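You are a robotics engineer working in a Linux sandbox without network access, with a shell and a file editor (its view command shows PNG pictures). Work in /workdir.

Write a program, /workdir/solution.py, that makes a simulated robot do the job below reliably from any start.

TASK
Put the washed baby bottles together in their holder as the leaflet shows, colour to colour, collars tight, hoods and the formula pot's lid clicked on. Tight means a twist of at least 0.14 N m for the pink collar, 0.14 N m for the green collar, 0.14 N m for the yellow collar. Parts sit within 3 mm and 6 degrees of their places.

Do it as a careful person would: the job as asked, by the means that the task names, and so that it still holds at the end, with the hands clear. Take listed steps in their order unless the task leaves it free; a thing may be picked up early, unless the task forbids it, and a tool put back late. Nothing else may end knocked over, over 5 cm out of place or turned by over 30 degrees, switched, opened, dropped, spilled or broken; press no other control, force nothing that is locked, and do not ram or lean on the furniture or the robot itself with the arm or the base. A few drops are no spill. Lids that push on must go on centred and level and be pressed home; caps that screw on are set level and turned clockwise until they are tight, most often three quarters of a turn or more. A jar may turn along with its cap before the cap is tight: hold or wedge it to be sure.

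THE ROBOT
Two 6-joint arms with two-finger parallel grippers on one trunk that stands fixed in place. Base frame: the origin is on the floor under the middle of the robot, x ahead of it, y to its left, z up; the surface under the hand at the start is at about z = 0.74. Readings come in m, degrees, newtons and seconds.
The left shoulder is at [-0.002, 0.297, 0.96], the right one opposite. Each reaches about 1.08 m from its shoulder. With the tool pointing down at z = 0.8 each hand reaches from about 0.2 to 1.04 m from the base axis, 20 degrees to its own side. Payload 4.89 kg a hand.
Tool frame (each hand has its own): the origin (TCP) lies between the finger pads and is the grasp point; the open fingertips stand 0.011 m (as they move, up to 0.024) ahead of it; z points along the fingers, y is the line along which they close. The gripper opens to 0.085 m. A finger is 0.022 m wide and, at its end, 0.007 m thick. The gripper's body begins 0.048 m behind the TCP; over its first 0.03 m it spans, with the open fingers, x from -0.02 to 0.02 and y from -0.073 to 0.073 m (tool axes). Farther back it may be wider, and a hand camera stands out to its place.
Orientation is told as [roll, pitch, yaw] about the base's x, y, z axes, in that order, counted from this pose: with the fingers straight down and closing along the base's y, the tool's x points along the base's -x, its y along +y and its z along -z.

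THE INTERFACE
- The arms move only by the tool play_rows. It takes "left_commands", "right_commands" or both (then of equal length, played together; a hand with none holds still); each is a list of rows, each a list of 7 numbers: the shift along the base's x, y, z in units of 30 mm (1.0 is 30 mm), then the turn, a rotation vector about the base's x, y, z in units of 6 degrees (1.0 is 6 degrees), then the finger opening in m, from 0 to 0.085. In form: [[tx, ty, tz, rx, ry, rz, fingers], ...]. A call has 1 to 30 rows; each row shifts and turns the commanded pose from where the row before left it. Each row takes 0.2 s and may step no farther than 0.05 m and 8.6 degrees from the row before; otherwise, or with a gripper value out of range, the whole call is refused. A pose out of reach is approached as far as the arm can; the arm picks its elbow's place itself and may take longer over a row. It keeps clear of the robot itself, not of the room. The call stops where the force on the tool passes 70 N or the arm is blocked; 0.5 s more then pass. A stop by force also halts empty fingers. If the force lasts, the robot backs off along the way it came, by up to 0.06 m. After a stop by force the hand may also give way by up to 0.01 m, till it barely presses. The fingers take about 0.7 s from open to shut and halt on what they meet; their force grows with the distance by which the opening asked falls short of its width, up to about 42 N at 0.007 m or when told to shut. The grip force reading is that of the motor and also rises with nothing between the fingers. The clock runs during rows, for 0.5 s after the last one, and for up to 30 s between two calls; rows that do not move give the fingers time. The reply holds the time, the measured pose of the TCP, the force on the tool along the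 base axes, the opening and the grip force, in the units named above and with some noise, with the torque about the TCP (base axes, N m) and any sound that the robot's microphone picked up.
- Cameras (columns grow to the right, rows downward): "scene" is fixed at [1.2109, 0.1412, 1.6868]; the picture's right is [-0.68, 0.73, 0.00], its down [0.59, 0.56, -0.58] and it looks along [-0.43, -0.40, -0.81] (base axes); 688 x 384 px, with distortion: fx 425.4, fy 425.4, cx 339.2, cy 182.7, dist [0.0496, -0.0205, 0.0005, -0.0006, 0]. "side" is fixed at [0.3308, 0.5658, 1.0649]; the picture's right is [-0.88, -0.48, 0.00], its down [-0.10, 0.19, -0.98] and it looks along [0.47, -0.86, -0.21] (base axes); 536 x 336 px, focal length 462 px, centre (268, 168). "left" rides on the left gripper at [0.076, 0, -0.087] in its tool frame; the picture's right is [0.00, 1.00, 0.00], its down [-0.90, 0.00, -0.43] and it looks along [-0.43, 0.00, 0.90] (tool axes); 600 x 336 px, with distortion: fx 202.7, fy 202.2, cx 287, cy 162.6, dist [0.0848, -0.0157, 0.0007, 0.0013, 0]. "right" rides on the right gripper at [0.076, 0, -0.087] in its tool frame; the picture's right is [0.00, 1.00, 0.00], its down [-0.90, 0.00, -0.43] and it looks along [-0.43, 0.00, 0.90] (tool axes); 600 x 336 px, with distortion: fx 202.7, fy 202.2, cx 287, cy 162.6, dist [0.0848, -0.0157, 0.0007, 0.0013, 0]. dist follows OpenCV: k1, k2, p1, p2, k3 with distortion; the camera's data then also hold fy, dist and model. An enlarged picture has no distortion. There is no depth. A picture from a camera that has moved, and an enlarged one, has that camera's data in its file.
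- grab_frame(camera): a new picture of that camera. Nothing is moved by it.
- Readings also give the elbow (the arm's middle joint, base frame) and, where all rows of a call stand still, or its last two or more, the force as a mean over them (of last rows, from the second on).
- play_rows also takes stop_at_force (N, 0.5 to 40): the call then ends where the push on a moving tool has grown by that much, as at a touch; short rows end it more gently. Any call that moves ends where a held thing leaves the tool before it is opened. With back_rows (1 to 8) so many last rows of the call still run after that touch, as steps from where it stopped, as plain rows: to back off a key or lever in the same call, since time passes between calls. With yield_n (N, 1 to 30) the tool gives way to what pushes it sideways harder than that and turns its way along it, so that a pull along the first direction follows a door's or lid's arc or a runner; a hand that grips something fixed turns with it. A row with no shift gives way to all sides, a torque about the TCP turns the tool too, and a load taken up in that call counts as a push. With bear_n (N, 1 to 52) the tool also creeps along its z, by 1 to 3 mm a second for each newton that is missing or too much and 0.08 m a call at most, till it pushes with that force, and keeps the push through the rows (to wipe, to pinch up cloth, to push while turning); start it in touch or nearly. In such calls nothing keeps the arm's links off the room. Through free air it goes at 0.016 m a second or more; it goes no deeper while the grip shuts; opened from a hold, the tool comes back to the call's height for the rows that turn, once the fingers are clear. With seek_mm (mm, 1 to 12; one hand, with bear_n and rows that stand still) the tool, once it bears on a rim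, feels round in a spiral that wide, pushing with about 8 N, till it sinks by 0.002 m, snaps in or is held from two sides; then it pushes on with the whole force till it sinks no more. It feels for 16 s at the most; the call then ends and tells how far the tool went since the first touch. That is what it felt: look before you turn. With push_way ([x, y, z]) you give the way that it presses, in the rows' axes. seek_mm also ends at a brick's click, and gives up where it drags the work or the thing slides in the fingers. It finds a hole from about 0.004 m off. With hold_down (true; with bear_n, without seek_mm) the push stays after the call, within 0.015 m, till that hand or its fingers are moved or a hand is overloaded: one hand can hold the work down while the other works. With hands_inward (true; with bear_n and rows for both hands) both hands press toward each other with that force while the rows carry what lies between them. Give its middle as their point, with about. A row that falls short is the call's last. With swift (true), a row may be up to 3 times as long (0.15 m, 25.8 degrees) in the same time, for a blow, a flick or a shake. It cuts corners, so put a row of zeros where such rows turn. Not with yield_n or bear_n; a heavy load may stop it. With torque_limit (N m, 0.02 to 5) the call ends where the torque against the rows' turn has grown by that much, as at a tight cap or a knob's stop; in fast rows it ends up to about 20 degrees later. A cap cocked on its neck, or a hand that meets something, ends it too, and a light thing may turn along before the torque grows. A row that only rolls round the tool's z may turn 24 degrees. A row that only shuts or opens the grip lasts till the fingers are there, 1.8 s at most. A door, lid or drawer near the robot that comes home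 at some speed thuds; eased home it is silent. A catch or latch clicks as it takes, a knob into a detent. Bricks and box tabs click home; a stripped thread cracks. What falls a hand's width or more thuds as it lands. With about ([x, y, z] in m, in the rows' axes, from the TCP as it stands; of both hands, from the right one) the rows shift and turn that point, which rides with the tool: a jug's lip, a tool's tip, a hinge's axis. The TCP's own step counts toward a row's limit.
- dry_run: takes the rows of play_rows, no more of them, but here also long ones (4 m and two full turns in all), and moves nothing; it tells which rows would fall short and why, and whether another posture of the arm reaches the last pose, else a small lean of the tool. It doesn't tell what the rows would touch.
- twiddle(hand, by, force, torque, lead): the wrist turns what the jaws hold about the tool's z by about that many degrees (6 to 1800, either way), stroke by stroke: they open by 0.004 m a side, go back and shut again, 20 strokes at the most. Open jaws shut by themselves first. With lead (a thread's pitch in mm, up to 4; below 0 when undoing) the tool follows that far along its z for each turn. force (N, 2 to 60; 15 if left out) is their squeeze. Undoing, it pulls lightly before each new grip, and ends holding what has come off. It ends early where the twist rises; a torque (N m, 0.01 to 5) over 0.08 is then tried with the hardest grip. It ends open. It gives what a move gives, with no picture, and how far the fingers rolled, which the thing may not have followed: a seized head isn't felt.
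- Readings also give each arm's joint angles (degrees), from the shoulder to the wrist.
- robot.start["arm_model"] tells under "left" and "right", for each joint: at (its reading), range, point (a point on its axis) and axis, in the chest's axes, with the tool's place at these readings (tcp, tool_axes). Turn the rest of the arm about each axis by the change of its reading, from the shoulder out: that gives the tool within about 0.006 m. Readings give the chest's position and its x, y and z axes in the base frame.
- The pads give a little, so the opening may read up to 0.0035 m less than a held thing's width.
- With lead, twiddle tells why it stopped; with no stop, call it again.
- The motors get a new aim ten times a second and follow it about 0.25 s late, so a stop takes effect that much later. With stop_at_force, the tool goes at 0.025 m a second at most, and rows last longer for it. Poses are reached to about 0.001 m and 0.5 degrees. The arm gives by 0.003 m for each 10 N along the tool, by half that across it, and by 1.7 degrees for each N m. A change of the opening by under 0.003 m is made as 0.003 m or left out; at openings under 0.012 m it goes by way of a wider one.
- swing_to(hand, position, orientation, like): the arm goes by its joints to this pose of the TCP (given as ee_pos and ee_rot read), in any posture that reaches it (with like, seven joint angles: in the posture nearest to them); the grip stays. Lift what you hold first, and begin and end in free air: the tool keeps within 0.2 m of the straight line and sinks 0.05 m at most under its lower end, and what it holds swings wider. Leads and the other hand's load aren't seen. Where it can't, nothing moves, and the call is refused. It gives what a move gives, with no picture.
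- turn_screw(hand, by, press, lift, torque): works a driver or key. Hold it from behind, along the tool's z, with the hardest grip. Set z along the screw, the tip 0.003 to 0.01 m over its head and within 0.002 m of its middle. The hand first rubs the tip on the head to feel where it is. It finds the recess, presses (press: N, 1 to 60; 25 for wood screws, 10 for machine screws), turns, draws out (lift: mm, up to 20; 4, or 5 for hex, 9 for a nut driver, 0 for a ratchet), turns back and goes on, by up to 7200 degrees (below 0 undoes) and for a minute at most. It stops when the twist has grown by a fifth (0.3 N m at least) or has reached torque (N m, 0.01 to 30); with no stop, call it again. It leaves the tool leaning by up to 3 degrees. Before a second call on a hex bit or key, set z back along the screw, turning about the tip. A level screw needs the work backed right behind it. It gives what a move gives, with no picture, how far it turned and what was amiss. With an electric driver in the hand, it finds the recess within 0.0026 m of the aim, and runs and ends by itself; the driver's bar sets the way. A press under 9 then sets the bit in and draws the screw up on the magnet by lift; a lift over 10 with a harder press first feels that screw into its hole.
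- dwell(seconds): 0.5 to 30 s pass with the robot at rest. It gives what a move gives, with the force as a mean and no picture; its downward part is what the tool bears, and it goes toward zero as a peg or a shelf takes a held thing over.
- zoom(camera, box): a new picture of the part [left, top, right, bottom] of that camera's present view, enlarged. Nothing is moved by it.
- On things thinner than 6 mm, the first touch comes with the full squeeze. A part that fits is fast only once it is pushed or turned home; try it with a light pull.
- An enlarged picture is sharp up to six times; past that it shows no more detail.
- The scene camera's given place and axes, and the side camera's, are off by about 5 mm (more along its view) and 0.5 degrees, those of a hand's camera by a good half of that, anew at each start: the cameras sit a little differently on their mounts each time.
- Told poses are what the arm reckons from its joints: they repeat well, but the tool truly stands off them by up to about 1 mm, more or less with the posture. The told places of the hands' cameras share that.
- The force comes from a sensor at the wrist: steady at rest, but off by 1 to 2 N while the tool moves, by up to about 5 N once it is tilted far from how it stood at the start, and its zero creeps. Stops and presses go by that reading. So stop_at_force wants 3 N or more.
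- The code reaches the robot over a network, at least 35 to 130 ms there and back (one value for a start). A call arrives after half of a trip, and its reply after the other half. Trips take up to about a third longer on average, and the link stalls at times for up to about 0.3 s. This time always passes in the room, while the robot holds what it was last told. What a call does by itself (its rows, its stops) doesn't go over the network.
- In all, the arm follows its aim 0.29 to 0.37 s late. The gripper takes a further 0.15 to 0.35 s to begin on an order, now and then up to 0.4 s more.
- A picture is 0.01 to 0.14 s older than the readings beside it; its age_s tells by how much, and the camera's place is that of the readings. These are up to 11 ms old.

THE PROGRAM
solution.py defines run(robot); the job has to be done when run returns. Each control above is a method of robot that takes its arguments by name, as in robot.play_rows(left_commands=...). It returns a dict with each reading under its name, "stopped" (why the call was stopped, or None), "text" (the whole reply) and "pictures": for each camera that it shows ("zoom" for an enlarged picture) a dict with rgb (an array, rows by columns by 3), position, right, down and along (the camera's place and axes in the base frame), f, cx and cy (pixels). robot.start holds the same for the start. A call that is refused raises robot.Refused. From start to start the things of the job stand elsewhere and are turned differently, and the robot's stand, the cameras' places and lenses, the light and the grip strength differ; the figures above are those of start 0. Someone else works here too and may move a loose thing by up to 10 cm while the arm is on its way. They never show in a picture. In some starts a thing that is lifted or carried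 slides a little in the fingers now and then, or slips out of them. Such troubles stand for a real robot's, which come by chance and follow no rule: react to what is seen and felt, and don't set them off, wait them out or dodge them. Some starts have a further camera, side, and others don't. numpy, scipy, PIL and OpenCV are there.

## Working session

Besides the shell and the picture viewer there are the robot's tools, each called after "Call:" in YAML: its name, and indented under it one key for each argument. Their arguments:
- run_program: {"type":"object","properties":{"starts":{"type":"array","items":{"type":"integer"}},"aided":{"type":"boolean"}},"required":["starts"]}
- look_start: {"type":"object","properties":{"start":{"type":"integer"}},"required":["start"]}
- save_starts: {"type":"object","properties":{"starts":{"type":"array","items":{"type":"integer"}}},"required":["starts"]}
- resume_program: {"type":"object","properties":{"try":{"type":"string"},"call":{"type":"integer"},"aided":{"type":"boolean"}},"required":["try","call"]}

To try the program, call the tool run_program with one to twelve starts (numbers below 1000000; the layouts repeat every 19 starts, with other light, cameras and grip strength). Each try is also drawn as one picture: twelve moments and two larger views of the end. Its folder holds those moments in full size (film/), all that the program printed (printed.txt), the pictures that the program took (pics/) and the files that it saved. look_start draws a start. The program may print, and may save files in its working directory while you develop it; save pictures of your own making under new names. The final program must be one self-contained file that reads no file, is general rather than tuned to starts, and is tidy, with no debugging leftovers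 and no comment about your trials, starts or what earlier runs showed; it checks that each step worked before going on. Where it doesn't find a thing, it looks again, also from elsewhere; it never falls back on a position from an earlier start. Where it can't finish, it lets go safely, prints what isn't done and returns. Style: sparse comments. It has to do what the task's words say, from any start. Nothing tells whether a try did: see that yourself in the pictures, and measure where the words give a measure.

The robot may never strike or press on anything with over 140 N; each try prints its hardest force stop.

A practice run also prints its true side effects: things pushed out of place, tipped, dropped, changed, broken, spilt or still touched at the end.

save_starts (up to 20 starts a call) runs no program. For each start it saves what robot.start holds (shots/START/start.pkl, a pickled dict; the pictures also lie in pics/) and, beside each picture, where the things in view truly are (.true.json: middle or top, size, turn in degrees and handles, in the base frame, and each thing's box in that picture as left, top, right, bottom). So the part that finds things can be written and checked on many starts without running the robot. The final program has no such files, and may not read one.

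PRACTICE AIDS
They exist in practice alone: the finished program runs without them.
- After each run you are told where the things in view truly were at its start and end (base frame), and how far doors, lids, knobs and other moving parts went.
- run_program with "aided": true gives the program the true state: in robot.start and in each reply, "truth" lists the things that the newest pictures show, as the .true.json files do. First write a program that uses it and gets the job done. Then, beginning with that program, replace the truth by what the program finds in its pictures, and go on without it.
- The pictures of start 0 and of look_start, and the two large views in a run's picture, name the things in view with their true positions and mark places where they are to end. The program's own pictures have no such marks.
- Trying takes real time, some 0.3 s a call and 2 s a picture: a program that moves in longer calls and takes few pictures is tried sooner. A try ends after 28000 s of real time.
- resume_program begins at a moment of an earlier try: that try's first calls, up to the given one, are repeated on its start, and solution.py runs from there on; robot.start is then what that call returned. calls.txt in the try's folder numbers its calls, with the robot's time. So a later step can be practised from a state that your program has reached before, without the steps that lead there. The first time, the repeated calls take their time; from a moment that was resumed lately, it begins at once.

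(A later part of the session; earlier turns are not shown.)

```bash
cd /workdir && wc -l src/*.py && cat src/d.py
```

```text
   251 src/a.py
   375 src/b.py
   463 src/c.py
    26 src/cam0.py
   107 src/core0.py
   626 src/d.py
    98 src/fit0.py
  1946 total


# ---------------------------------------------------------------- moving

class Arm:
    def __init__(self, robot, readings, hand):
        self.robot, self.readings, self.hand = robot, readings, hand
        self.opening, self.mount, self.calibrated, self.white = 0.085, np.eye(4), False, None
        self.held, self.heard, self.idle_force = None, '', np.zeros(3)

    def read(self, name):
        return np.array(self.readings[f'{self.hand}_{name}'], float)

    @property
    def pose(self):
        R = Rotation.from_euler('xyz', self.read('ee_rot'), degrees=True).as_matrix()
        return pose(self.read('ee_pos'), R @ tool_axes(0))

    @property
    def joints(self):
        return np.radians(np.delete(self.read('joint angles'), 2))

    def load(self):
        """Spheres round the held part, in the tool frame."""
        if self.held is None:
            return None
        spheres = self.held.spheres()
        return np.c_[apply(self.held.frame, spheres[:, :3]), spheres[:, 3]]

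    def play(self, poses=(), opening=None, rest=1, step=0.045, **options):
        """Goes through the poses and rests for some rows. Returns why it stopped early, or None."""
        self.opening = self.opening if opening is None else float(opening)
        rows, last = [], self.pose
        for T in poses:
            shift, spin = between(last, T)
            n = int(max(norm(shift) / step, np.degrees(norm(spin)) / 8.3)) + 1
            rows += [np.r_[shift / n / 0.03, np.degrees(spin) / n / 6, self.opening].tolist()] * n
            last = T
        rows += [[0.0] * 6 + [self.opening]] * rest
        for first in range(0, len(rows), 30):
            try:
                reply = self.robot.play_rows(**{self.hand + '_commands': rows[first:first + 30]}, **options)
            except self.robot.Refused as refusal:
                raise Trouble(f'a move was refused: {refusal}')
            self.readings.update(reply)
            self.heard += ' '.join(line for line in reply['text'].splitlines() if line.startswith('heard'))
            if reply['stopped']:
                if self.held and 'left the tool' in reply['stopped']:
                    self.held = None
                    raise Trouble('the part slipped out of the fingers')
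                return reply['stopped']
        return None

    def off(self, T):
        shift, spin = between(self.pose, T)
        return max(norm(shift), 0.08 * norm(spin))

    def go(self, poses, opening=None, **options):
        """Like play, but the hand has to get there."""
        stopped = self.play(poses, opening, **options)
        if not stopped and 0.006 < self.off(poses[-1]) < 0.04:
            note('  short of aim', 1000 * (self.pose - poses[-1])[:3, 3])
            stopped = self.play(poses[-1:], step=0.01)
        if stopped or self.off(poses[-1]) > 0.012:
            raise Trouble(f'the {self.hand} arm did not get there: {stopped}')

    def follow(self, path, opening=None):
        poses = []
        for a, b in zip(path[:-1], path[1:]):
            if np.abs(b - a).max() > 1e-4:
                fine = forward(self.hand, np.linspace(a, b, 200))[0]
                shifts = norm(np.diff(fine[:, :3, 3], axis=0))
                spins = norm(rotvec(fine[1:, :3, :3] @ fine[:-1, :3, :3].transpose(0, 2, 1)))
                rows = np.cumsum(np.maximum(shifts / 0.04, np.degrees(spins) / 7.8))
                marks = np.linspace(0, rows[-1], int(rows[-1]) + 2)[1:]
                poses += list(fine[np.minimum(np.searchsorted(rows, marks) + 1, 199)]) + [fine[-1]]
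        if poses:
            self.go(poses, opening)

    def settle(self, T):
        for _ in range(3):
            if self.off(T) < 0.0004:
                break
            self.go([T])

    def grip(self, opening=0.0):
        if self.play(opening=opening):
            self.play()

    def lower(self, T, past=0.002):
        """Goes straight down to the pose T, or till it touches. Returns how far above T it stays."""
        self.idle_force = self.read('force')
        self.play([shifted(T, -UP * past)], step=0.003, stop_at_force=4)
        return self.above(T)

    def press(self, force, poses=(), rest=4, way=-UP, **options):
        self.play(poses, rest=rest, bear_n=force, push_way=way.tolist(), **options)

    def clicked(self):
        return 'snap' in self.heard or 'click' in self.heard

    def above(self, T):
        return self.pose[2, 3] - T[2, 3]

    def ease(self):
        """Takes the push off what is under the hand."""
        push = self.read('force')[2] - self.idle_force[2]
        if push > 3:
            self.play([shifted(self.pose, UP * 0.0003 * (push - 1))], rest=0)

    def look(self):
        reply = self.robot.grab_frame(camera=self.hand)
        view = View(reply['pictures'][self.hand], self.mount, self.white)
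        self.white = view.white
        spheres = gripper_spheres(float(np.clip(self.read('gripper_width'), 0, 0.085)))[:-6]
        view.cover(apply(self.pose, spheres[:, :3]), spheres[:, 3] + 0.001)
        return view


# ---------------------------------------------------------------- the job

# Places to look at for loose parts, counted from the holder's middle, each with the camera's heading.
SURVEY = [(-0.2, -0.15, 0), (-0.03, -0.27, -90), (0.12, -0.22, -15), (0.12, 0.22, 15), (-0.03, 0.28, 75), (-0.2, 0.17, 15)]
LOOKOUTS = [('left', PARKED['left']), ('right', PARKED['right']), ('right', pose([0.6, -0.15, 1.13], tool_axes(0)))]
# The thread's pitch, the turn that runs a collar down it, the small turns after that, and the twist sought.
PITCH, FREE_RUN, NUDGE, TIGHT = 0.003, np.radians(600), np.radians(6), 0.21
# The length at the foot of a fitted part that does not show.
SUNK = {'bottle': 0.035, 'pot': 0.03, 'tube': 0.08}
# How far over its seat a part may come to rest: when it has gone in, and when it is only caught on an edge.
LANDINGS = {'bottle': (0.012, 0.035), 'tube': (0.025, 0.025), 'collar': (0.0085, 0.023), 'hood': (0.0045, 0.014),
            'pot': (0.012, 0.035), 'lid': (0.0035, 0.012)}
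# Finger openings for a teat: to carry it, to leave it round enough to centre itself, and to let it drop.
TEAT_FIRM, TEAT_LIGHT, TEAT_FREE = 0.0195, 0.0228, 0.029
TEAT_SEARCH = 0.0022 * np.array([(0, 0, 0), (1, 0, 0), (-1, 0, 0), (0, 1, 0), (0, -1, 0), (1, 1, 0), (-1, -1, 0),
                                 (1, -1, 0), (-1, 1, 0)])
# How far, along and about the tool's axes, the parts that are not held rigidly may sit off in the fingers.
PLAY_IN_FINGERS = {'tube': [0.001, 0.0001, 0.001, 0.03, 0.03, 0.03], 'teat': [0.0002, 0.0012, 0.0006, 0.03, 0.002, 0.001]}
HOPS = (0.0015, 0.0015, 0.0013, 0.0011, 0.001, 0.0008, 0.0008, 0.0012)
SNAPPING = ('hood', 'lid')
ATTEMPTS = 12


class Job:
    def __init__(self, robot):
        self.robot, readings = robot, dict(robot.start)
        self.arms = {hand: Arm(robot, readings, hand) for hand in MIRROR}
        self.right, self.active = self.arms['right'], self.arms['left']
        self.world = self.planner = self.plan = self.lost_at = self.bound_for = None
        self.done, self.handled = set(), set()

    def travel(self, arm, T, opening=None):
        if self.active is not arm:
            self.travel(self.active, PARKED[self.active.hand])
            self.active = arm
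        self.bound_for, widest = T, max(opening or 0, arm.read('gripper_width'))
        arm.follow(self.planner.route(arm.hand, T, min(widest, 0.085), arm.load()), opening)

    def look_at(self, point, distance, yaw, hands=('right',)):
        for farther, hand in product((0, 0.05, 0.11), hands):
            T = self.planner.viewpoint(hand, point, distance + farther, np.radians(yaw))
            if T is not None:
                self.travel(self.arms[hand], T, 0.085)
                return self.arms[hand].look()
        raise Trouble('a place cannot be looked at')

    def spot(self):
        """Finds the holder roughly, if need be with the arms out of the way."""
        views, lookouts = [View(picture) for picture in self.robot.start['pictures'].values()], list(LOOKOUTS)
        while True:
            holder, score = spot_holder(views)
            note('spot', holder[:2, 3], score)
            if score > 0.55:
                return holder
            if not lookouts:
                raise Trouble('the holder is nowhere to be seen')
            hand, T = lookouts.pop(0)
            self.arms[hand].go([T])
            views += [self.arms[hand].look(), View(self.robot.grab_frame(camera='scene')['pictures']['scene'])]

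    def calibrate(self, arm):
        """Learns from the holder's rings how the arm's camera sits on the hand, and returns the views taken."""
        world, leading, arm.calibrated = self.world, arm is self.right, True
        for _ in range(3):
            views = []
            for y, distance, yaw in ((0, 0.33, 0), (0.03, 0.2, -80), (-0.03, 0.2, 80), (0, 0.22, 0)):
                views.append(self.look_at(apply(world.holder, np.array([[0, y, HOLDER[2]]]))[0], distance, yaw, [arm.hand]))
                if leading and len(views) == 1:
                    world.holder = spot_holder(views)[0]
            bare = [view.without(world.fitted.values()) for view in views]
            holder, mount, share = fit_holder(bare, world.holder, np.eye(4), find_holder=leading, find_mount=True)
            note('holder', arm.hand, holder[:2, 3], share, mount[:3, 3], rotvec(mount[:3, :3]))
            if share > (0.8 if leading else 0.5):
                world.holder, arm.mount = holder, mount
                for view in views:
                    view.remount(mount)
                return views
        raise Trouble('the holder cannot be measured')

    def prepare(self):
        world = self.world = World(self.spot())
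        self.planner = Planner(world, lambda hand: self.arms[hand].joints)
        views = self.calibrate(self.right)
        world.room = world.holder
        views += self.survey()
        world.furnish([spot_leaflet(views, world.room, *ends) for ends in LEAFLETS])
        world.rack = spot_rack(views)[0]
        world.observe(views)

    def survey(self, distance=0.38, turn_by=0):
        points = apply(self.world.room, np.array(SURVEY) * [1, 1, 0])
        return [self.look_at(point, distance, yaw + turn_by, MIRROR) for point, (_, _, yaw) in zip(points, SURVEY)]

    def find(self, kind, well):
        """The loose parts that would do. If none is known, it looks where one was lost, then all round."""
        searches = [lambda: [], lambda: [self.look_at(self.lost_at, 0.33, yaw, MIRROR) for yaw in (-40, 40)], self.survey,
                    lambda: self.survey(0.28, 60)]
        for search in searches if self.lost_at is not None else searches[:1] + searches[2:]:
            views = search()
            if views:
                self.world.observe(views)
            parts = [part for part in self.world.loose if (part.kind, part.colour) == (kind, OWN_COLOURS.get(kind, well))]
            if parts:
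                return parts
        self.world.disproved.clear()
        raise Trouble('the part is nowhere to be seen')

    def approach(self, plan, replan):
        """Looks at the part from close by, and plans anew for where it is, till the hand stands ready over it."""
        for looks in range(4):
            arm, part, near = self.arms[plan.hand], plan.part, backed(plan.grasp, standoff(plan.part))
            eye = apply(near, CAMERA[None])[0]
            hidden = not all(self.world.in_sight(eye, part.at(share * part.length)) for share in (0.5, 0.8))
            hidden |= part.kind != 'tube' and steepness(eye, part) < 0.55
            if looks and arm.off(near) < 0.012:
                arm.go([near], plan.bite.opening)
                break
            if not arm.calibrated:
                self.calibrate(arm)
            if looks or not hidden:
                self.travel(arm, near, plan.bite.opening)
            if looks == 3 or looks and hidden:
                break
            self.lost_at = part.middle
            view = self.look_at(part.middle, 0.2, 0, [arm.hand]) if hidden else arm.look()
            seen = self.world.observe([view])
            same = first(p for p in seen if (p.kind, p.colour) == (part.kind, part.colour) and norm(p.middle - part.middle) < 0.03)
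            if not same:
                self.world.loose = [other for other in self.world.loose if other is not part]
                self.world.disproved.append(part)
                raise Trouble('the part is not where it was')
            if looks == 0 and (part.kind, part.colour) in self.handled and len(stances(same)) > 1:
                self.tell_way_up(arm, view, same)
            plan = replan(same)
            if plan is None or plan.part is not same:
                raise Trouble('the part is hemmed in')
        return plan

    def tell_way_up(self, arm, view, part):
        """A standing part may have dropped upside down. A hood looks the same both ways, so its top is felt for."""
        upright = max(stances(part), key=lambda way: way.axis[2])
        open_on_top = self.tap(arm, upright, [part], 3) < -0.005 if part.kind == 'hood' else hollow(view, part)
        way = upright if open_on_top == (part.kind == 'pot') else upright.flipped()
        note('  way up', way.axis[2], versus(arm, way))
        part.move(way.foot, way.axis)

    def take(self, plan):
        arm, part, bite = self.arms[plan.hand], plan.part, plan.bite
        self.handled.add((part.kind, part.colour))
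        note('take', plan.hand, part.kind, part.colour, part.middle, part.certainty, versus(arm, part), 'open', bite.opening, 'slant', np.degrees(plan.slant), plan.fits, bite.skew or '')
        arm.play([plan.grasp], step=0.005, stop_at_force=5)
        if arm.off(plan.grasp) > 0.004:
            raise Trouble('the fingers met something')
        arm.settle(plan.grasp)
        arm.grip(TEAT_FIRM if part.kind == 'teat' else 0.0)
        grasp = self.mend_pinch(arm, plan.grasp) if bite.width == PINCH.width else plan.grasp
        note('  width', arm.read('gripper_width'), arm.read('grasp_force'))
        width = TEAT_FIRM + 0.002 if part.kind == 'teat' else max(bite.width - 0.001, 0.0055)
        if abs(arm.read('gripper_width') - width) > 0.0045 or arm.read('grasp_force') < 2:
            raise Trouble('the fingers did not close on the part')
        self.world.loose.remove(part)
        swing = np.linalg.inv(hold(letting_go(bite), 0, plan.slant)) @ hold(bite, 0, plan.slant)
        self.plan, arm.held = plan, part.carried(swing @ np.linalg.inv(grasp))
        arm.go([shifted(grasp, UP * lift(part))], step=0.01, rest=0)

    def mend_pinch(self, arm, T):
        """Too deep, a pinch is on the vent tube's cone; too shallow, it misses the flange. Returns where it holds."""
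        for _ in range(3):
            excess = arm.read('gripper_width') - PINCH.width
            if abs(excess) < 0.0018:
< truncated lines 299-335 >
...arm.above(T))
        self.world.loose.append(settled(plan.goal))
        self.let_go(arm)

    def track(self, views, guess=None):
        """Follows the holder by its rings, as it may shift under the work."""
        world, held = self.world, [self.right.held.carried(self.right.pose)] if self.right.held else []
        bare = [view.without([*world.fitted.values(), *held]) for view in views]
        holder, _, share = fit_holder(bare, world.holder if guess is None else guess, self.right.mount)
        note('  track', share, 1000 * (holder - world.holder)[:2, 3])
        if share > 0.5:
            world.move_holder(holder)
        return share > 0.5

    def confirm(self, views, part, least_share=0.3):
        """Tells whether a part on top of its stack is there, and notes just where."""
        shown = Part(part.kind, part.colour, part.foot, hidden=SUNK.get(part.kind, 0.0))
        seen, share = fit(views, shown, [0.0005, 0.0005, 0, 0, 0, 0], reaches=(0.003, 0.002, 0.0012))
        if share > 0.2 or least_share < 0.35: note('  confirm', part.kind, share, 1000 * (seen.foot - part.foot)[:2], versus(None, seen))
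        if share > least_share and norm(seen.foot - part.foot) < 0.004:
            top = vent_hole(views, seen) if part.kind == 'tube' else seen.at(seen.length)
            if top is not None:
                part.move(top - UP * part.length, UP)
                if part.kind == 'tube': note('  hole', 1000 * (part.foot - seen.foot)[:2], versus(None, part))
        return share > least_share

    def insert(self, well):
        arm, kind = self.right, self.plan.part.kind
        self.travel(arm, shifted(self.plan.place, UP * (ENTRIES[kind] + 0.03)))
        view = arm.look()
        if not self.track([view]) and kind != 'tube':
            raise Trouble('the holder is not where it was')
        if kind == 'teat' and not self.confirm([view.without([arm.held.carried(arm.pose)])], self.world.fitted['tube', well]):
            raise Trouble('the vent tube is not in its bottle')
        goal = self.world.seat(kind, well)
        T = self.aim(arm, view, goal)
        arm.go([shifted(T, UP * (ENTRIES[kind] + 0.006))])
        arm.settle(shifted(T, UP * (ENTRIES[kind] + 0.006)))
        if not (self.seat_teat(T) if kind == 'teat' else self.land(kind, T)):
            arm.go([shifted(arm.pose, UP * (ENTRIES[kind] + 0.02 - arm.above(T)))], step=0.01)
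            raise Trouble('the part does not go into its place')
        if kind == 'collar':
            goal.move(np.append(arm.held.carried(arm.pose).foot[:2], goal.foot[2]), UP)
        self.world.fitted[kind, well] = goal
        self.let_go(arm)

    def finish(self, kind, well):
        """Makes fast a part that has been let go on its seat, and checks it."""
        arm, part, high = self.right, self.world.fitted[kind, well], 0.0
        if kind == 'tube' or kind in SNAPPING and not arm.clicked():
            high = self.tap(arm, part, self.world.stack(well), 5 if kind == 'tube' else 32)
        if kind == 'collar':
            self.screw(well)
            high = self.tap(arm, part, self.world.stack(well), 4, 0.033)
        if high < -0.005:
            del self.world.fitted[kind, well]
            raise Trouble('the part has come off')
        if high > (0.0015 if kind in SNAPPING else 0.003) and not (kind in SNAPPING and arm.clicked()):
            raise Trouble('the part stands too high')
        if kind in CARRIERS.values():
            view = arm.look()
            self.track([view])
            if not self.confirm([view], self.world.fitted[kind, well]) and kind != 'collar':
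                raise Trouble('the part did not stay in its place')
        self.done.add((kind, well))

    def land(self, kind, T):
        """Lowers the held part onto its seat, and tells whether it got there."""
        arm, (home, caught) = self.right, LANDINGS[kind]

        def down():
            return arm.above(T) < home or arm.clicked()

        arm.play(rest=3)
        idle = arm.read('force'), arm.read('ft_torque')
        short = arm.lower(T, 0.002 if kind == 'tube' else 0.008)
        note('  lowered', short, arm.read('force') - arm.idle_force)
        if not -0.007 < short < caught:
            return False
        for step in HOPS if kind in ('collar', *SNAPPING) else ():
            if not down():
                arm.press(7, rest=6)
            if not down():
                T = self.hop(T, step, *idle)
        for width in (3, 5):
            if not down():
                arm.press(6, seek_mm=width)
                note('  seek', arm.above(T), 1000 * (arm.pose - T)[:2, 3], (arm.readings['stopped'] or '')[30:60])
        for force in (12, 18, 23) if kind in SNAPPING and down() else ():
            if not arm.clicked():
                arm.press(force, rest=5)
                note('  pressed', arm.above(T), force, arm.heard)
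        return down()

    def hop(self, T, step, idle_force, idle_torque):
        """A cap that is off centre bears on the side where its neck is. Sets it down again a step that way."""
        arm = self.right
        arm.play(rest=3)
        force = arm.read('force') - idle_force
        lever = arm.pose[:3, 3] - arm.held.carried(arm.pose).foot
        way = np.cross(UP, arm.read('ft_torque') - idle_torque + np.cross(lever, force))
        note('  hop', arm.above(T), 1000 * way[:2] / max(force[2], 1), force)
        if force[2] > 3:
            T, height = shifted(T, step * way / (norm(way) + 1e-9)), arm.above(T) + 0.005
            arm.go([shifted(arm.pose, UP * 0.005), shifted(T, UP * height)])
            arm.lower(T, 0.008)
        return T

    def seat_teat(self, T):
        """Squeezed, a teat does not go over the vent tube: the fingers slacken, let it drop, and feel for its flange."""
        arm, level = self.right, shifted(T, UP * (self.plan.place[2, 3] - T[2, 3]))
        if arm.lower(shifted(T, UP * 0.014), 0) > 0.004:
            return False
        arm.held = None
        for k, shift in enumerate(TEAT_SEARCH):
            if k:
                arm.play([shifted(arm.pose, UP * 0.003)])
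            arm.grip(TEAT_LIGHT)
            if k:
                arm.play([shifted(arm.pose, UP * (0.014 - arm.above(level))), shifted(level, shift + UP * 0.014)], step=0.003)
            arm.lower(shifted(level if k else T, shift))
            note('  lowered', arm.above(level if k else T))
            arm.ease()
            arm.play(opening=TEAT_FREE, rest=2)
            high = arm.lower(shifted(level, shift), 0.004)
            note('  flange', high + 0.002, k, arm.read('force') - arm.idle_force)
            if high < 0.0015:
                break
        return True

    def tap(self, arm, part, work, force, opening=0.0):
        """Presses on a part's top with the fingertips, and returns how much too high it stands."""
        T = self.planner.pressing(arm.hand, part.at(part.length), opening, work)
        self.travel(arm, shifted(T, UP * 0.05), opening)
        arm.go([shifted(T, UP * 0.02)])
        for options in ({}, {'seek_mm': 3}) if arm.lower(T, 0.007) > -0.005 else ():
            arm.press(force, rest=4 + force // 5, **options)
            arm.ease()
            if arm.above(T) < 0.003 or opening:
                break
        high = arm.above(T)
        note('  tap', high, part.kind)
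        arm.go([shifted(arm.pose, UP * 0.055)], step=0.02)
        return high

    def screw(self, well):
        """Turns the collar stroke by stroke till it is tight."""
        collar = self.world.fitted['collar', well].copy(UP * PITCH * FREE_RUN / (2 * np.pi))
        arm, opening = self.right, bites(collar)[1].opening
        start, length = self.planner.stroke(collar, self.world.stack(well))
        self.travel(arm, backed(start, 0.055), opening)
        arm.play([start], step=0.005, stop_at_force=5)
        if arm.off(start) > 0.004:
            raise Trouble('the fingers met something')
        total, tight = 0.0, 0
        while tight < 3 and total < 2 * FREE_RUN:
            arm.settle(start)
            idle = arm.read('ft_torque')
            arm.play(opening=0.0)
            if total < FREE_RUN - 0.1:
                angle = min(length, FREE_RUN - total)
                sunk = self.run_down(collar, angle)
                collar, start = collar.copy(-UP * sunk), shifted(start, -UP * sunk)
            else:
                twists = self.tighten(collar, length, idle, 3 - tight)
                angle, tight = len(twists) * NUDGE, tight + sum(twist > TIGHT for twist in twists)
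            total += angle
            arm.ease()
            arm.play(opening=opening)
            arm.go([turned(start, rot(2, -a), collar.foot) for a in np.linspace(angle, 0, int(angle / 0.13) + 2)])
        arm.go([backed(start, 0.055)], step=0.015)
        if tight < 3:
            raise Trouble('the collar does not get tight')

    def run_down(self, collar, angle):
        """Turns the gripped collar down its thread, and returns how far it sank."""
        arm = self.right
        level = arm.pose
        arm.press(7)
        top = shifted(level, UP * arm.above(level))
        arm.press(7, [shifted(turned(top, rot(2, -a), collar.foot), -UP * PITCH * a / (2 * np.pi))
                      for a in np.linspace(0, angle, int(angle / 0.13) + 2)[1:]], rest=3)
        note('  stroke', np.degrees(angle), -arm.above(top), arm.read('ft_torque'), arm.read('gripper_width'), arm.readings['stopped'])
        return np.clip(-arm.above(top), 0, 0.0005 + PITCH * angle / (2 * np.pi))

    def tighten(self, collar, length, idle, wanted):
        """Wedges the bottle in its well by leaning it, and nudges the collar on. Returns the twists felt."""
        arm, leans = self.right, np.linspace(0, LEAN, 7)[1:]
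        leaned = self.planner.leaned(pose(collar.foot), collar, LEAN)
        centre, axis = leaned[:3, 3], leaned[:3, 2]
        arm.press(15, [self.planner.leaned(arm.pose, collar, a) for a in leans], way=-axis)
        twists = []
        while (len(twists) + 1) * NUDGE < min(length, 2.5) and sum(twist > TIGHT for twist in twists) < wanted:
            arm.press(15, [turned(arm.pose, turn(-axis * NUDGE * k / 3), centre) for k in (1, 2, 3)], 2, -axis)
            twists.append((arm.read('ft_torque') - idle + np.cross(arm.pose[:3, 3] - centre, arm.read('force'))) @ axis)
        note('  twists', np.round(twists, 2))
        arm.press(8, [self.planner.leaned(arm.pose, collar, -a) for a in leans])
        return twists

    def recover(self, well):
        """Frees the hand after a step has gone wrong, and looks the holder over."""
        arm = self.active
        if arm.held is None:
            self.lost_at = np.append(arm.pose[:2, 3], TABLE)
            arm.play(opening=min(0.085, max(arm.opening, arm.read('gripper_width') + 0.01)))
            arm.play([backed(arm.pose, 0.05)], step=0.01)
        else:
            arm.play([shifted(arm.pose, UP * 0.02)], step=0.01)
            self.plan = self.planner.putting_down(self.plan, well)
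            self.set_down()
        self.review()

    def review(self):
        """Follows the holder if it has shifted, and notes what has dropped into its place or come off."""
        world = self.world
        views = [self.look_at(world.holder[:3, 3] + UP * 0.08, 0.26, yaw) for yaw in (-20, 20)]
        if not self.track(views) and not self.track(views, spot_holder(views)[0]):
            raise Trouble('the holder is not where it was')
        for well in WELLS:
            due = first(world.seat(*step) for step in STEPS if step[1] == well and step not in world.fitted)
            if due and self.confirm(views, due, 0.4):
                world.fitted[due.kind, well] = due
            for top in reversed(world.stack(well)):
                if top.kind not in OWN_COLOURS or self.confirm(views, top):
                    break
                del world.fitted[top.kind, well]
        self.done &= set(world.fitted)
        world.observe(views)

    def attempt(self, action, well, *details):
        try:
            return action(well, *details)
        except Trouble as trouble:
            print(f'At the {well} well: {trouble}.')
            note('TROUBLE', well, details, trouble)
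        for _ in range(3):
            self.planner.failed.append(self.bound_for)
            try:
                return self.recover(well)
            except Trouble as trouble:
                print(f'While putting that right: {trouble}.')
                note('TROUBLE in recovery', trouble)
        if self.active.held:
            raise Trouble('a part cannot be put down')

    def add(self, well, kind):
        def replan(part):
            wanted = (part.kind, part.colour) == (kind, OWN_COLOURS.get(kind, well))
            return self.planner.best([part], well) if wanted else self.planner.staging(part, well)

        self.right.heard = ''
        if (kind, well) not in self.world.fitted:
            self.take(self.approach(self.planner.best(self.find(kind, well), well), replan))
            if not self.plan.fits:
                return self.set_down()
            self.right.heard = ''
            self.insert(well)
        self.finish(kind, well)

    def bring_out(self, well):
        """Moves a part that the bottles would shut in, while the way to it is still open."""
        complete = {step: self.world.seat(*step) for step in STEPS}
        plan = first(self.planner.staging(part, well) for part in self.world.loose
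                     if part.kind != 'bottle' and not self.planner.graspable(part, [], complete))
        if plan:
            self.take(self.approach(plan, lambda part: self.planner.staging(part, well)))
            self.set_down()

    def work(self):
        for _ in range(3):
            self.attempt(self.bring_out, 'green')
        tries = Counter()
        while True:
            stuck = {well for kind, well in STEPS if tries[kind, well] >= ATTEMPTS and (kind, well) not in self.done}
            step = first(step for step in STEPS if step not in self.done and step[1] not in stuck)
            if step is None:
                return
            tries[step] += 1
            checkpoint(self)
            self.attempt(self.add, *step[::-1])

    def stand_clear(self):
        """Lets down whatever is still held, and takes the hand away from the work."""
        arm = self.active
        if arm.held:
            arm.lower(shifted(arm.pose, UP * (TABLE - arm.pose[2, 3])))
            self.let_go(arm)
        if self.planner:
            self.travel(arm, PARKED[arm.hand])


def run(robot):
    job = Job(robot)
    for stages in ((job.prepare, job.work), (job.stand_clear,)):
        try:
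            for stage in stages:
                stage()
        except Trouble as trouble:
            print(f'Stopping: {trouble}.')
    left = [f'{kind} in the {well} well' for kind, well in STEPS if (kind, well) not in job.done]
    print('Not done: ' + ', '.join(left) + '.' if left else 'The bottles and the pot are put together.')
```

```bash
cd /workdir && sed -n 292,340p src/d.py; grep -n "Bite\|PINCH\|def bites" -A0 src/*.py; sed -n '/^Bite\|^class Bite/,/^def lift/p' src/c.py | head -120
```

```text
            arm.grip(PINCH.opening)
            T = backed(T, 0.0013 * np.sign(excess))
            arm.settle(T)
            arm.grip()
        return T

    def aim(self, arm, view, goal):
        """Sees how the part sits in the fingers, and gives the pose that brings it to the goal."""
        T, plan = arm.pose, self.plan
        prior = arm.held.carried(T)
        if view.filling(prior) < 0.25:
            arm.held = None
            raise Trouble('the part is not in the fingers')
        sigma = PLAY_IN_FINGERS.get(goal.kind, [0.0002, 0.00005, 0.0006, 0.001, 0.002, 0.001])
        fits = [fit([view], prior.copy(-UP * slide), sigma, T[:3, :3], plan.bite.reach, (0.004, 0.003, 0.002, 0.0012))
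                for slide in (0, 0.003, 0.006, 0.009, 0.013, -0.004, -0.008)]
        part = max(fits, key=lambda f: f[1] - 15 * norm(f[0].middle - prior.middle))[0]
        note('  in hand', first(f[1] for f in fits if f[0] is part), view.filling(prior), 1000 * (part.middle - prior.middle), 'prior', versus(arm, prior), 'fit', versus(arm, part))
        arm.held = part.carried(np.linalg.inv(T))
        part = arm.held.carried(plan.place)
        return shifted(turned(plan.place, turn(np.cross(part.axis, goal.axis)), part.foot), goal.foot - part.foot)

    def let_go(self, arm):
        arm.ease()
        T, self.lost_at, arm.held = arm.pose, arm.pose[:3, 3], None
        arm.play(opening=letting_go(self.plan.bite).opening)
        arm.go([backed(T, standoff(self.plan.part))], step=0.015)

    def set_down(self):
        plan, arm = self.plan, self.arms[self.plan.hand]
        self.travel(arm, shifted(plan.place, UP * 0.03))
        T = self.aim(arm, arm.look(), plan.goal)
        arm.go([shifted(T, UP * 0.015)])
        arm.lower(T, 0.003)
        note('  set down', plan.goal.middle, arm.above(T))
        self.world.loose.append(settled(plan.goal))
        self.let_go(arm)

    def track(self, views, guess=None):
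        """Follows the holder by its rings, as it may shift under the work."""
        world, held = self.world, [self.right.held.carried(self.right.pose)] if self.right.held else []
        bare = [view.without([*world.fitted.values(), *held]) for view in views]
        holder, _, share = fit_holder(bare, world.holder if guess is None else guess, self.right.mount)
        note('  track', share, 1000 * (holder - world.holder)[:2, 3])
        if share > 0.5:
            world.move_holder(holder)
        return share > 0.5

    def confirm(self, views, part, least_share=0.3):
src/c.py:176:Bite = namedtuple('Bite', 'reach width opening slants side skew', defaults=(SLANTS, 1, 0.0))
--
src/c.py:179:STEM_BITES = [Bite(reach, 0.008, 0.021, SLANTS[np.abs(SLANTS) > 1.2]) for reach in (0.042, 0.028)]
src/c.py:180:PINCH = Bite(0.0815, 0.003, 0.018, np.array([0, np.pi]))
src/c.py:181:PINCHES = [PINCH._replace(skew=skew) for skew in np.radians([0, 10, -10, 20, -20])]
--
src/c.py:184:def bites(part, any_way=False):
--
src/c.py:186:    ways = [Bite(reach, width, max(width, 2 * part.radius) + slack) for slack in (0.02, 0.009)]
--
src/c.py:189:    return [ways[0], *STEM_BITES, ways[1], *PINCHES] if any_way and part.kind == 'tube' else ways
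--
src/c.py:195:    if bite.width == PINCH.width:
--
src/d.py:275:        grasp = self.mend_pinch(arm, plan.grasp) if bite.width == PINCH.width else plan.grasp
--
src/d.py:288:            excess = arm.read('gripper_width') - PINCH.width
--
src/d.py:292:            arm.grip(PINCH.opening)
Bite = namedtuple('Bite', 'reach width opening slants side skew', defaults=(SLANTS, 1, 0.0))
Plan = namedtuple('Plan', 'hand part bite slant grasp goal place fits cost')
# Two more ways to get a vent tube out of a tight spot: by its stem, or by the faces of its flange.
STEM_BITES = [Bite(reach, 0.008, 0.021, SLANTS[np.abs(SLANTS) > 1.2]) for reach in (0.042, 0.028)]
PINCH = Bite(0.0815, 0.003, 0.018, np.array([0, np.pi]))
PINCHES = [PINCH._replace(skew=skew) for skew in np.radians([0, 10, -10, 20, -20])]


def bites(part, any_way=False):
    reach, width = BITES[part.kind]
    ways = [Bite(reach, width, max(width, 2 * part.radius) + slack) for slack in (0.02, 0.009)]
    if part.axis[2] < -0.7:
        return [bite._replace(reach=part.length - reach, side=-1) for bite in ways]
    return [ways[0], *STEM_BITES, ways[1], *PINCHES] if any_way and part.kind == 'tube' else ways


def hold(bite, spin, slant):
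    """The tool's pose in the frame of a part that it holds, slanted against the part's axis."""
    slant = np.asarray(slant, float)
    if bite.width == PINCH.width:
        R = rot(2, spin) @ rot(0, np.pi / 2 + bite.skew) @ rot(2, slant)
        return pose(bite.reach * UP - (0.0138 + fingertip(bite.width)) * R[..., 2], R)
    sin, cos = np.sin(slant), np.cos(slant)
    contact = np.stack([0.006 * bite.side * sin, 0 * sin, fingertip(bite.width) - 0.007 + 0 * sin], -1)
    lead = 0.007 * np.abs(cos) + (0.011 - 0.006 * np.abs(sin)) * np.abs(sin)
    R = tool_axes(spin, slant)
    return pose((bite.reach + bite.side * lead)[..., None] * UP - np.einsum('...ij,...j->...i', R, contact), R)


def end_on(part, slant):
    """Whether the camera would have a vent tube's flange in front of its stem."""
    return (part.kind == 'tube') & (slant < -0.2) & (slant > -1.2)


def standoff(part):
    """How far to draw the open hand back until it is clear of the part."""
    return max(0.03, part.length - BITES[part.kind][0]) + 0.03


def lift(part):
```

```bash
cd /workdir && grep -n "^BITES" -B2 -A3 src/*.py; cat ed.py; cat fin.py
```

```text
src/a.py-26-}
src/a.py-27-# How far down a part the fingers reach, and its width there.
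src/a.py:28:BITES = {'bottle': (0.054, 0.05), 'tube': (0.072, 0.033), 'teat': (0.005, 0.026), 'collar': (0.003, 0.048),
src/a.py-29-         'hood': (0.014, 0.048), 'pot': (0.035, 0.05), 'lid': (0.002, 0.054)}
src/a.py-30-# Height of each part's foot over the table once it is fitted.
src/a.py-31-SEATS = {'bottle': 0.006, 'tube': 0.036, 'teat': 0.119, 'collar': 0.105, 'hood': 0.117, 'pot': 0.006, 'lid': 0.06}
def sub(f,a,b):
    f='/workdir/src/'+f+'.py'; s=open(f).read(); assert s.count(a)==1,(f,a,s.count(a)); open(f,'w').write(s.replace(a,b))
def span(f,a,b,new):
    f='/workdir/src/'+f+'.py'; s=open(f).read(); assert s.count(a)==1,(f,a,s.count(a)); i=s.index(a); j=s.index(b,i) if b else len(s); open(f,'w').write(s[:i]+new+s[j:])
"""builds the tidy solution.py"""
import glob,re,ast
s=''.join(open(f).read() for f in sorted(glob.glob('/workdir/src/[a-d].py')))
s=''.join(l for l in s.splitlines(True) if not re.search(r'\bnote\(|checkpoint\(|certainty',l))
compile(s,'s','exec'); open('/workdir/solution.py','w').write(s)
import builtins
tree=ast.parse(s)
names=[n for n in ast.walk(tree) if isinstance(n,ast.Name)]
loads={n.id for n in names if isinstance(n.ctx,ast.Load)}|{n.attr for n in ast.walk(tree) if isinstance(n,ast.Attribute) and isinstance(n.ctx,ast.Load)}
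defs={n.id for n in names if not isinstance(n.ctx,ast.Load)}|{n.name for n in ast.walk(tree) if isinstance(n,(ast.FunctionDef,ast.ClassDef))}|{a.asname or a.name for n in ast.walk(tree) if isinstance(n,(ast.Import,ast.ImportFrom)) for a in n.names}|{n.attr for n in ast.walk(tree) if isinstance(n,ast.Attribute) and isinstance(n.ctx,ast.Store)}
args={n.arg for n in ast.walk(tree) if isinstance(n,ast.arg)}|{n.name for n in ast.walk(tree) if isinstance(n,ast.ExceptHandler)}
print('unused',sorted(defs-loads)); print('undefined',sorted({n.id for n in names}-defs-args-set(dir(builtins))))
for f in ast.walk(tree):
    if isinstance(f,ast.FunctionDef):
        N=[n for n in ast.walk(f) if isinstance(n,ast.Name)]
        u=({n.id for n in N if isinstance(n.ctx,ast.Store)}|{a.arg for a in f.args.args})-{n.id for n in N if isinstance(n.ctx,ast.Load)}-{'_','self'}
        if u: print(f.name,u)
print(len(s.splitlines()),'lines; long:',[i+1 for i,l in enumerate(s.splitlines()) if len(l)>132])
```

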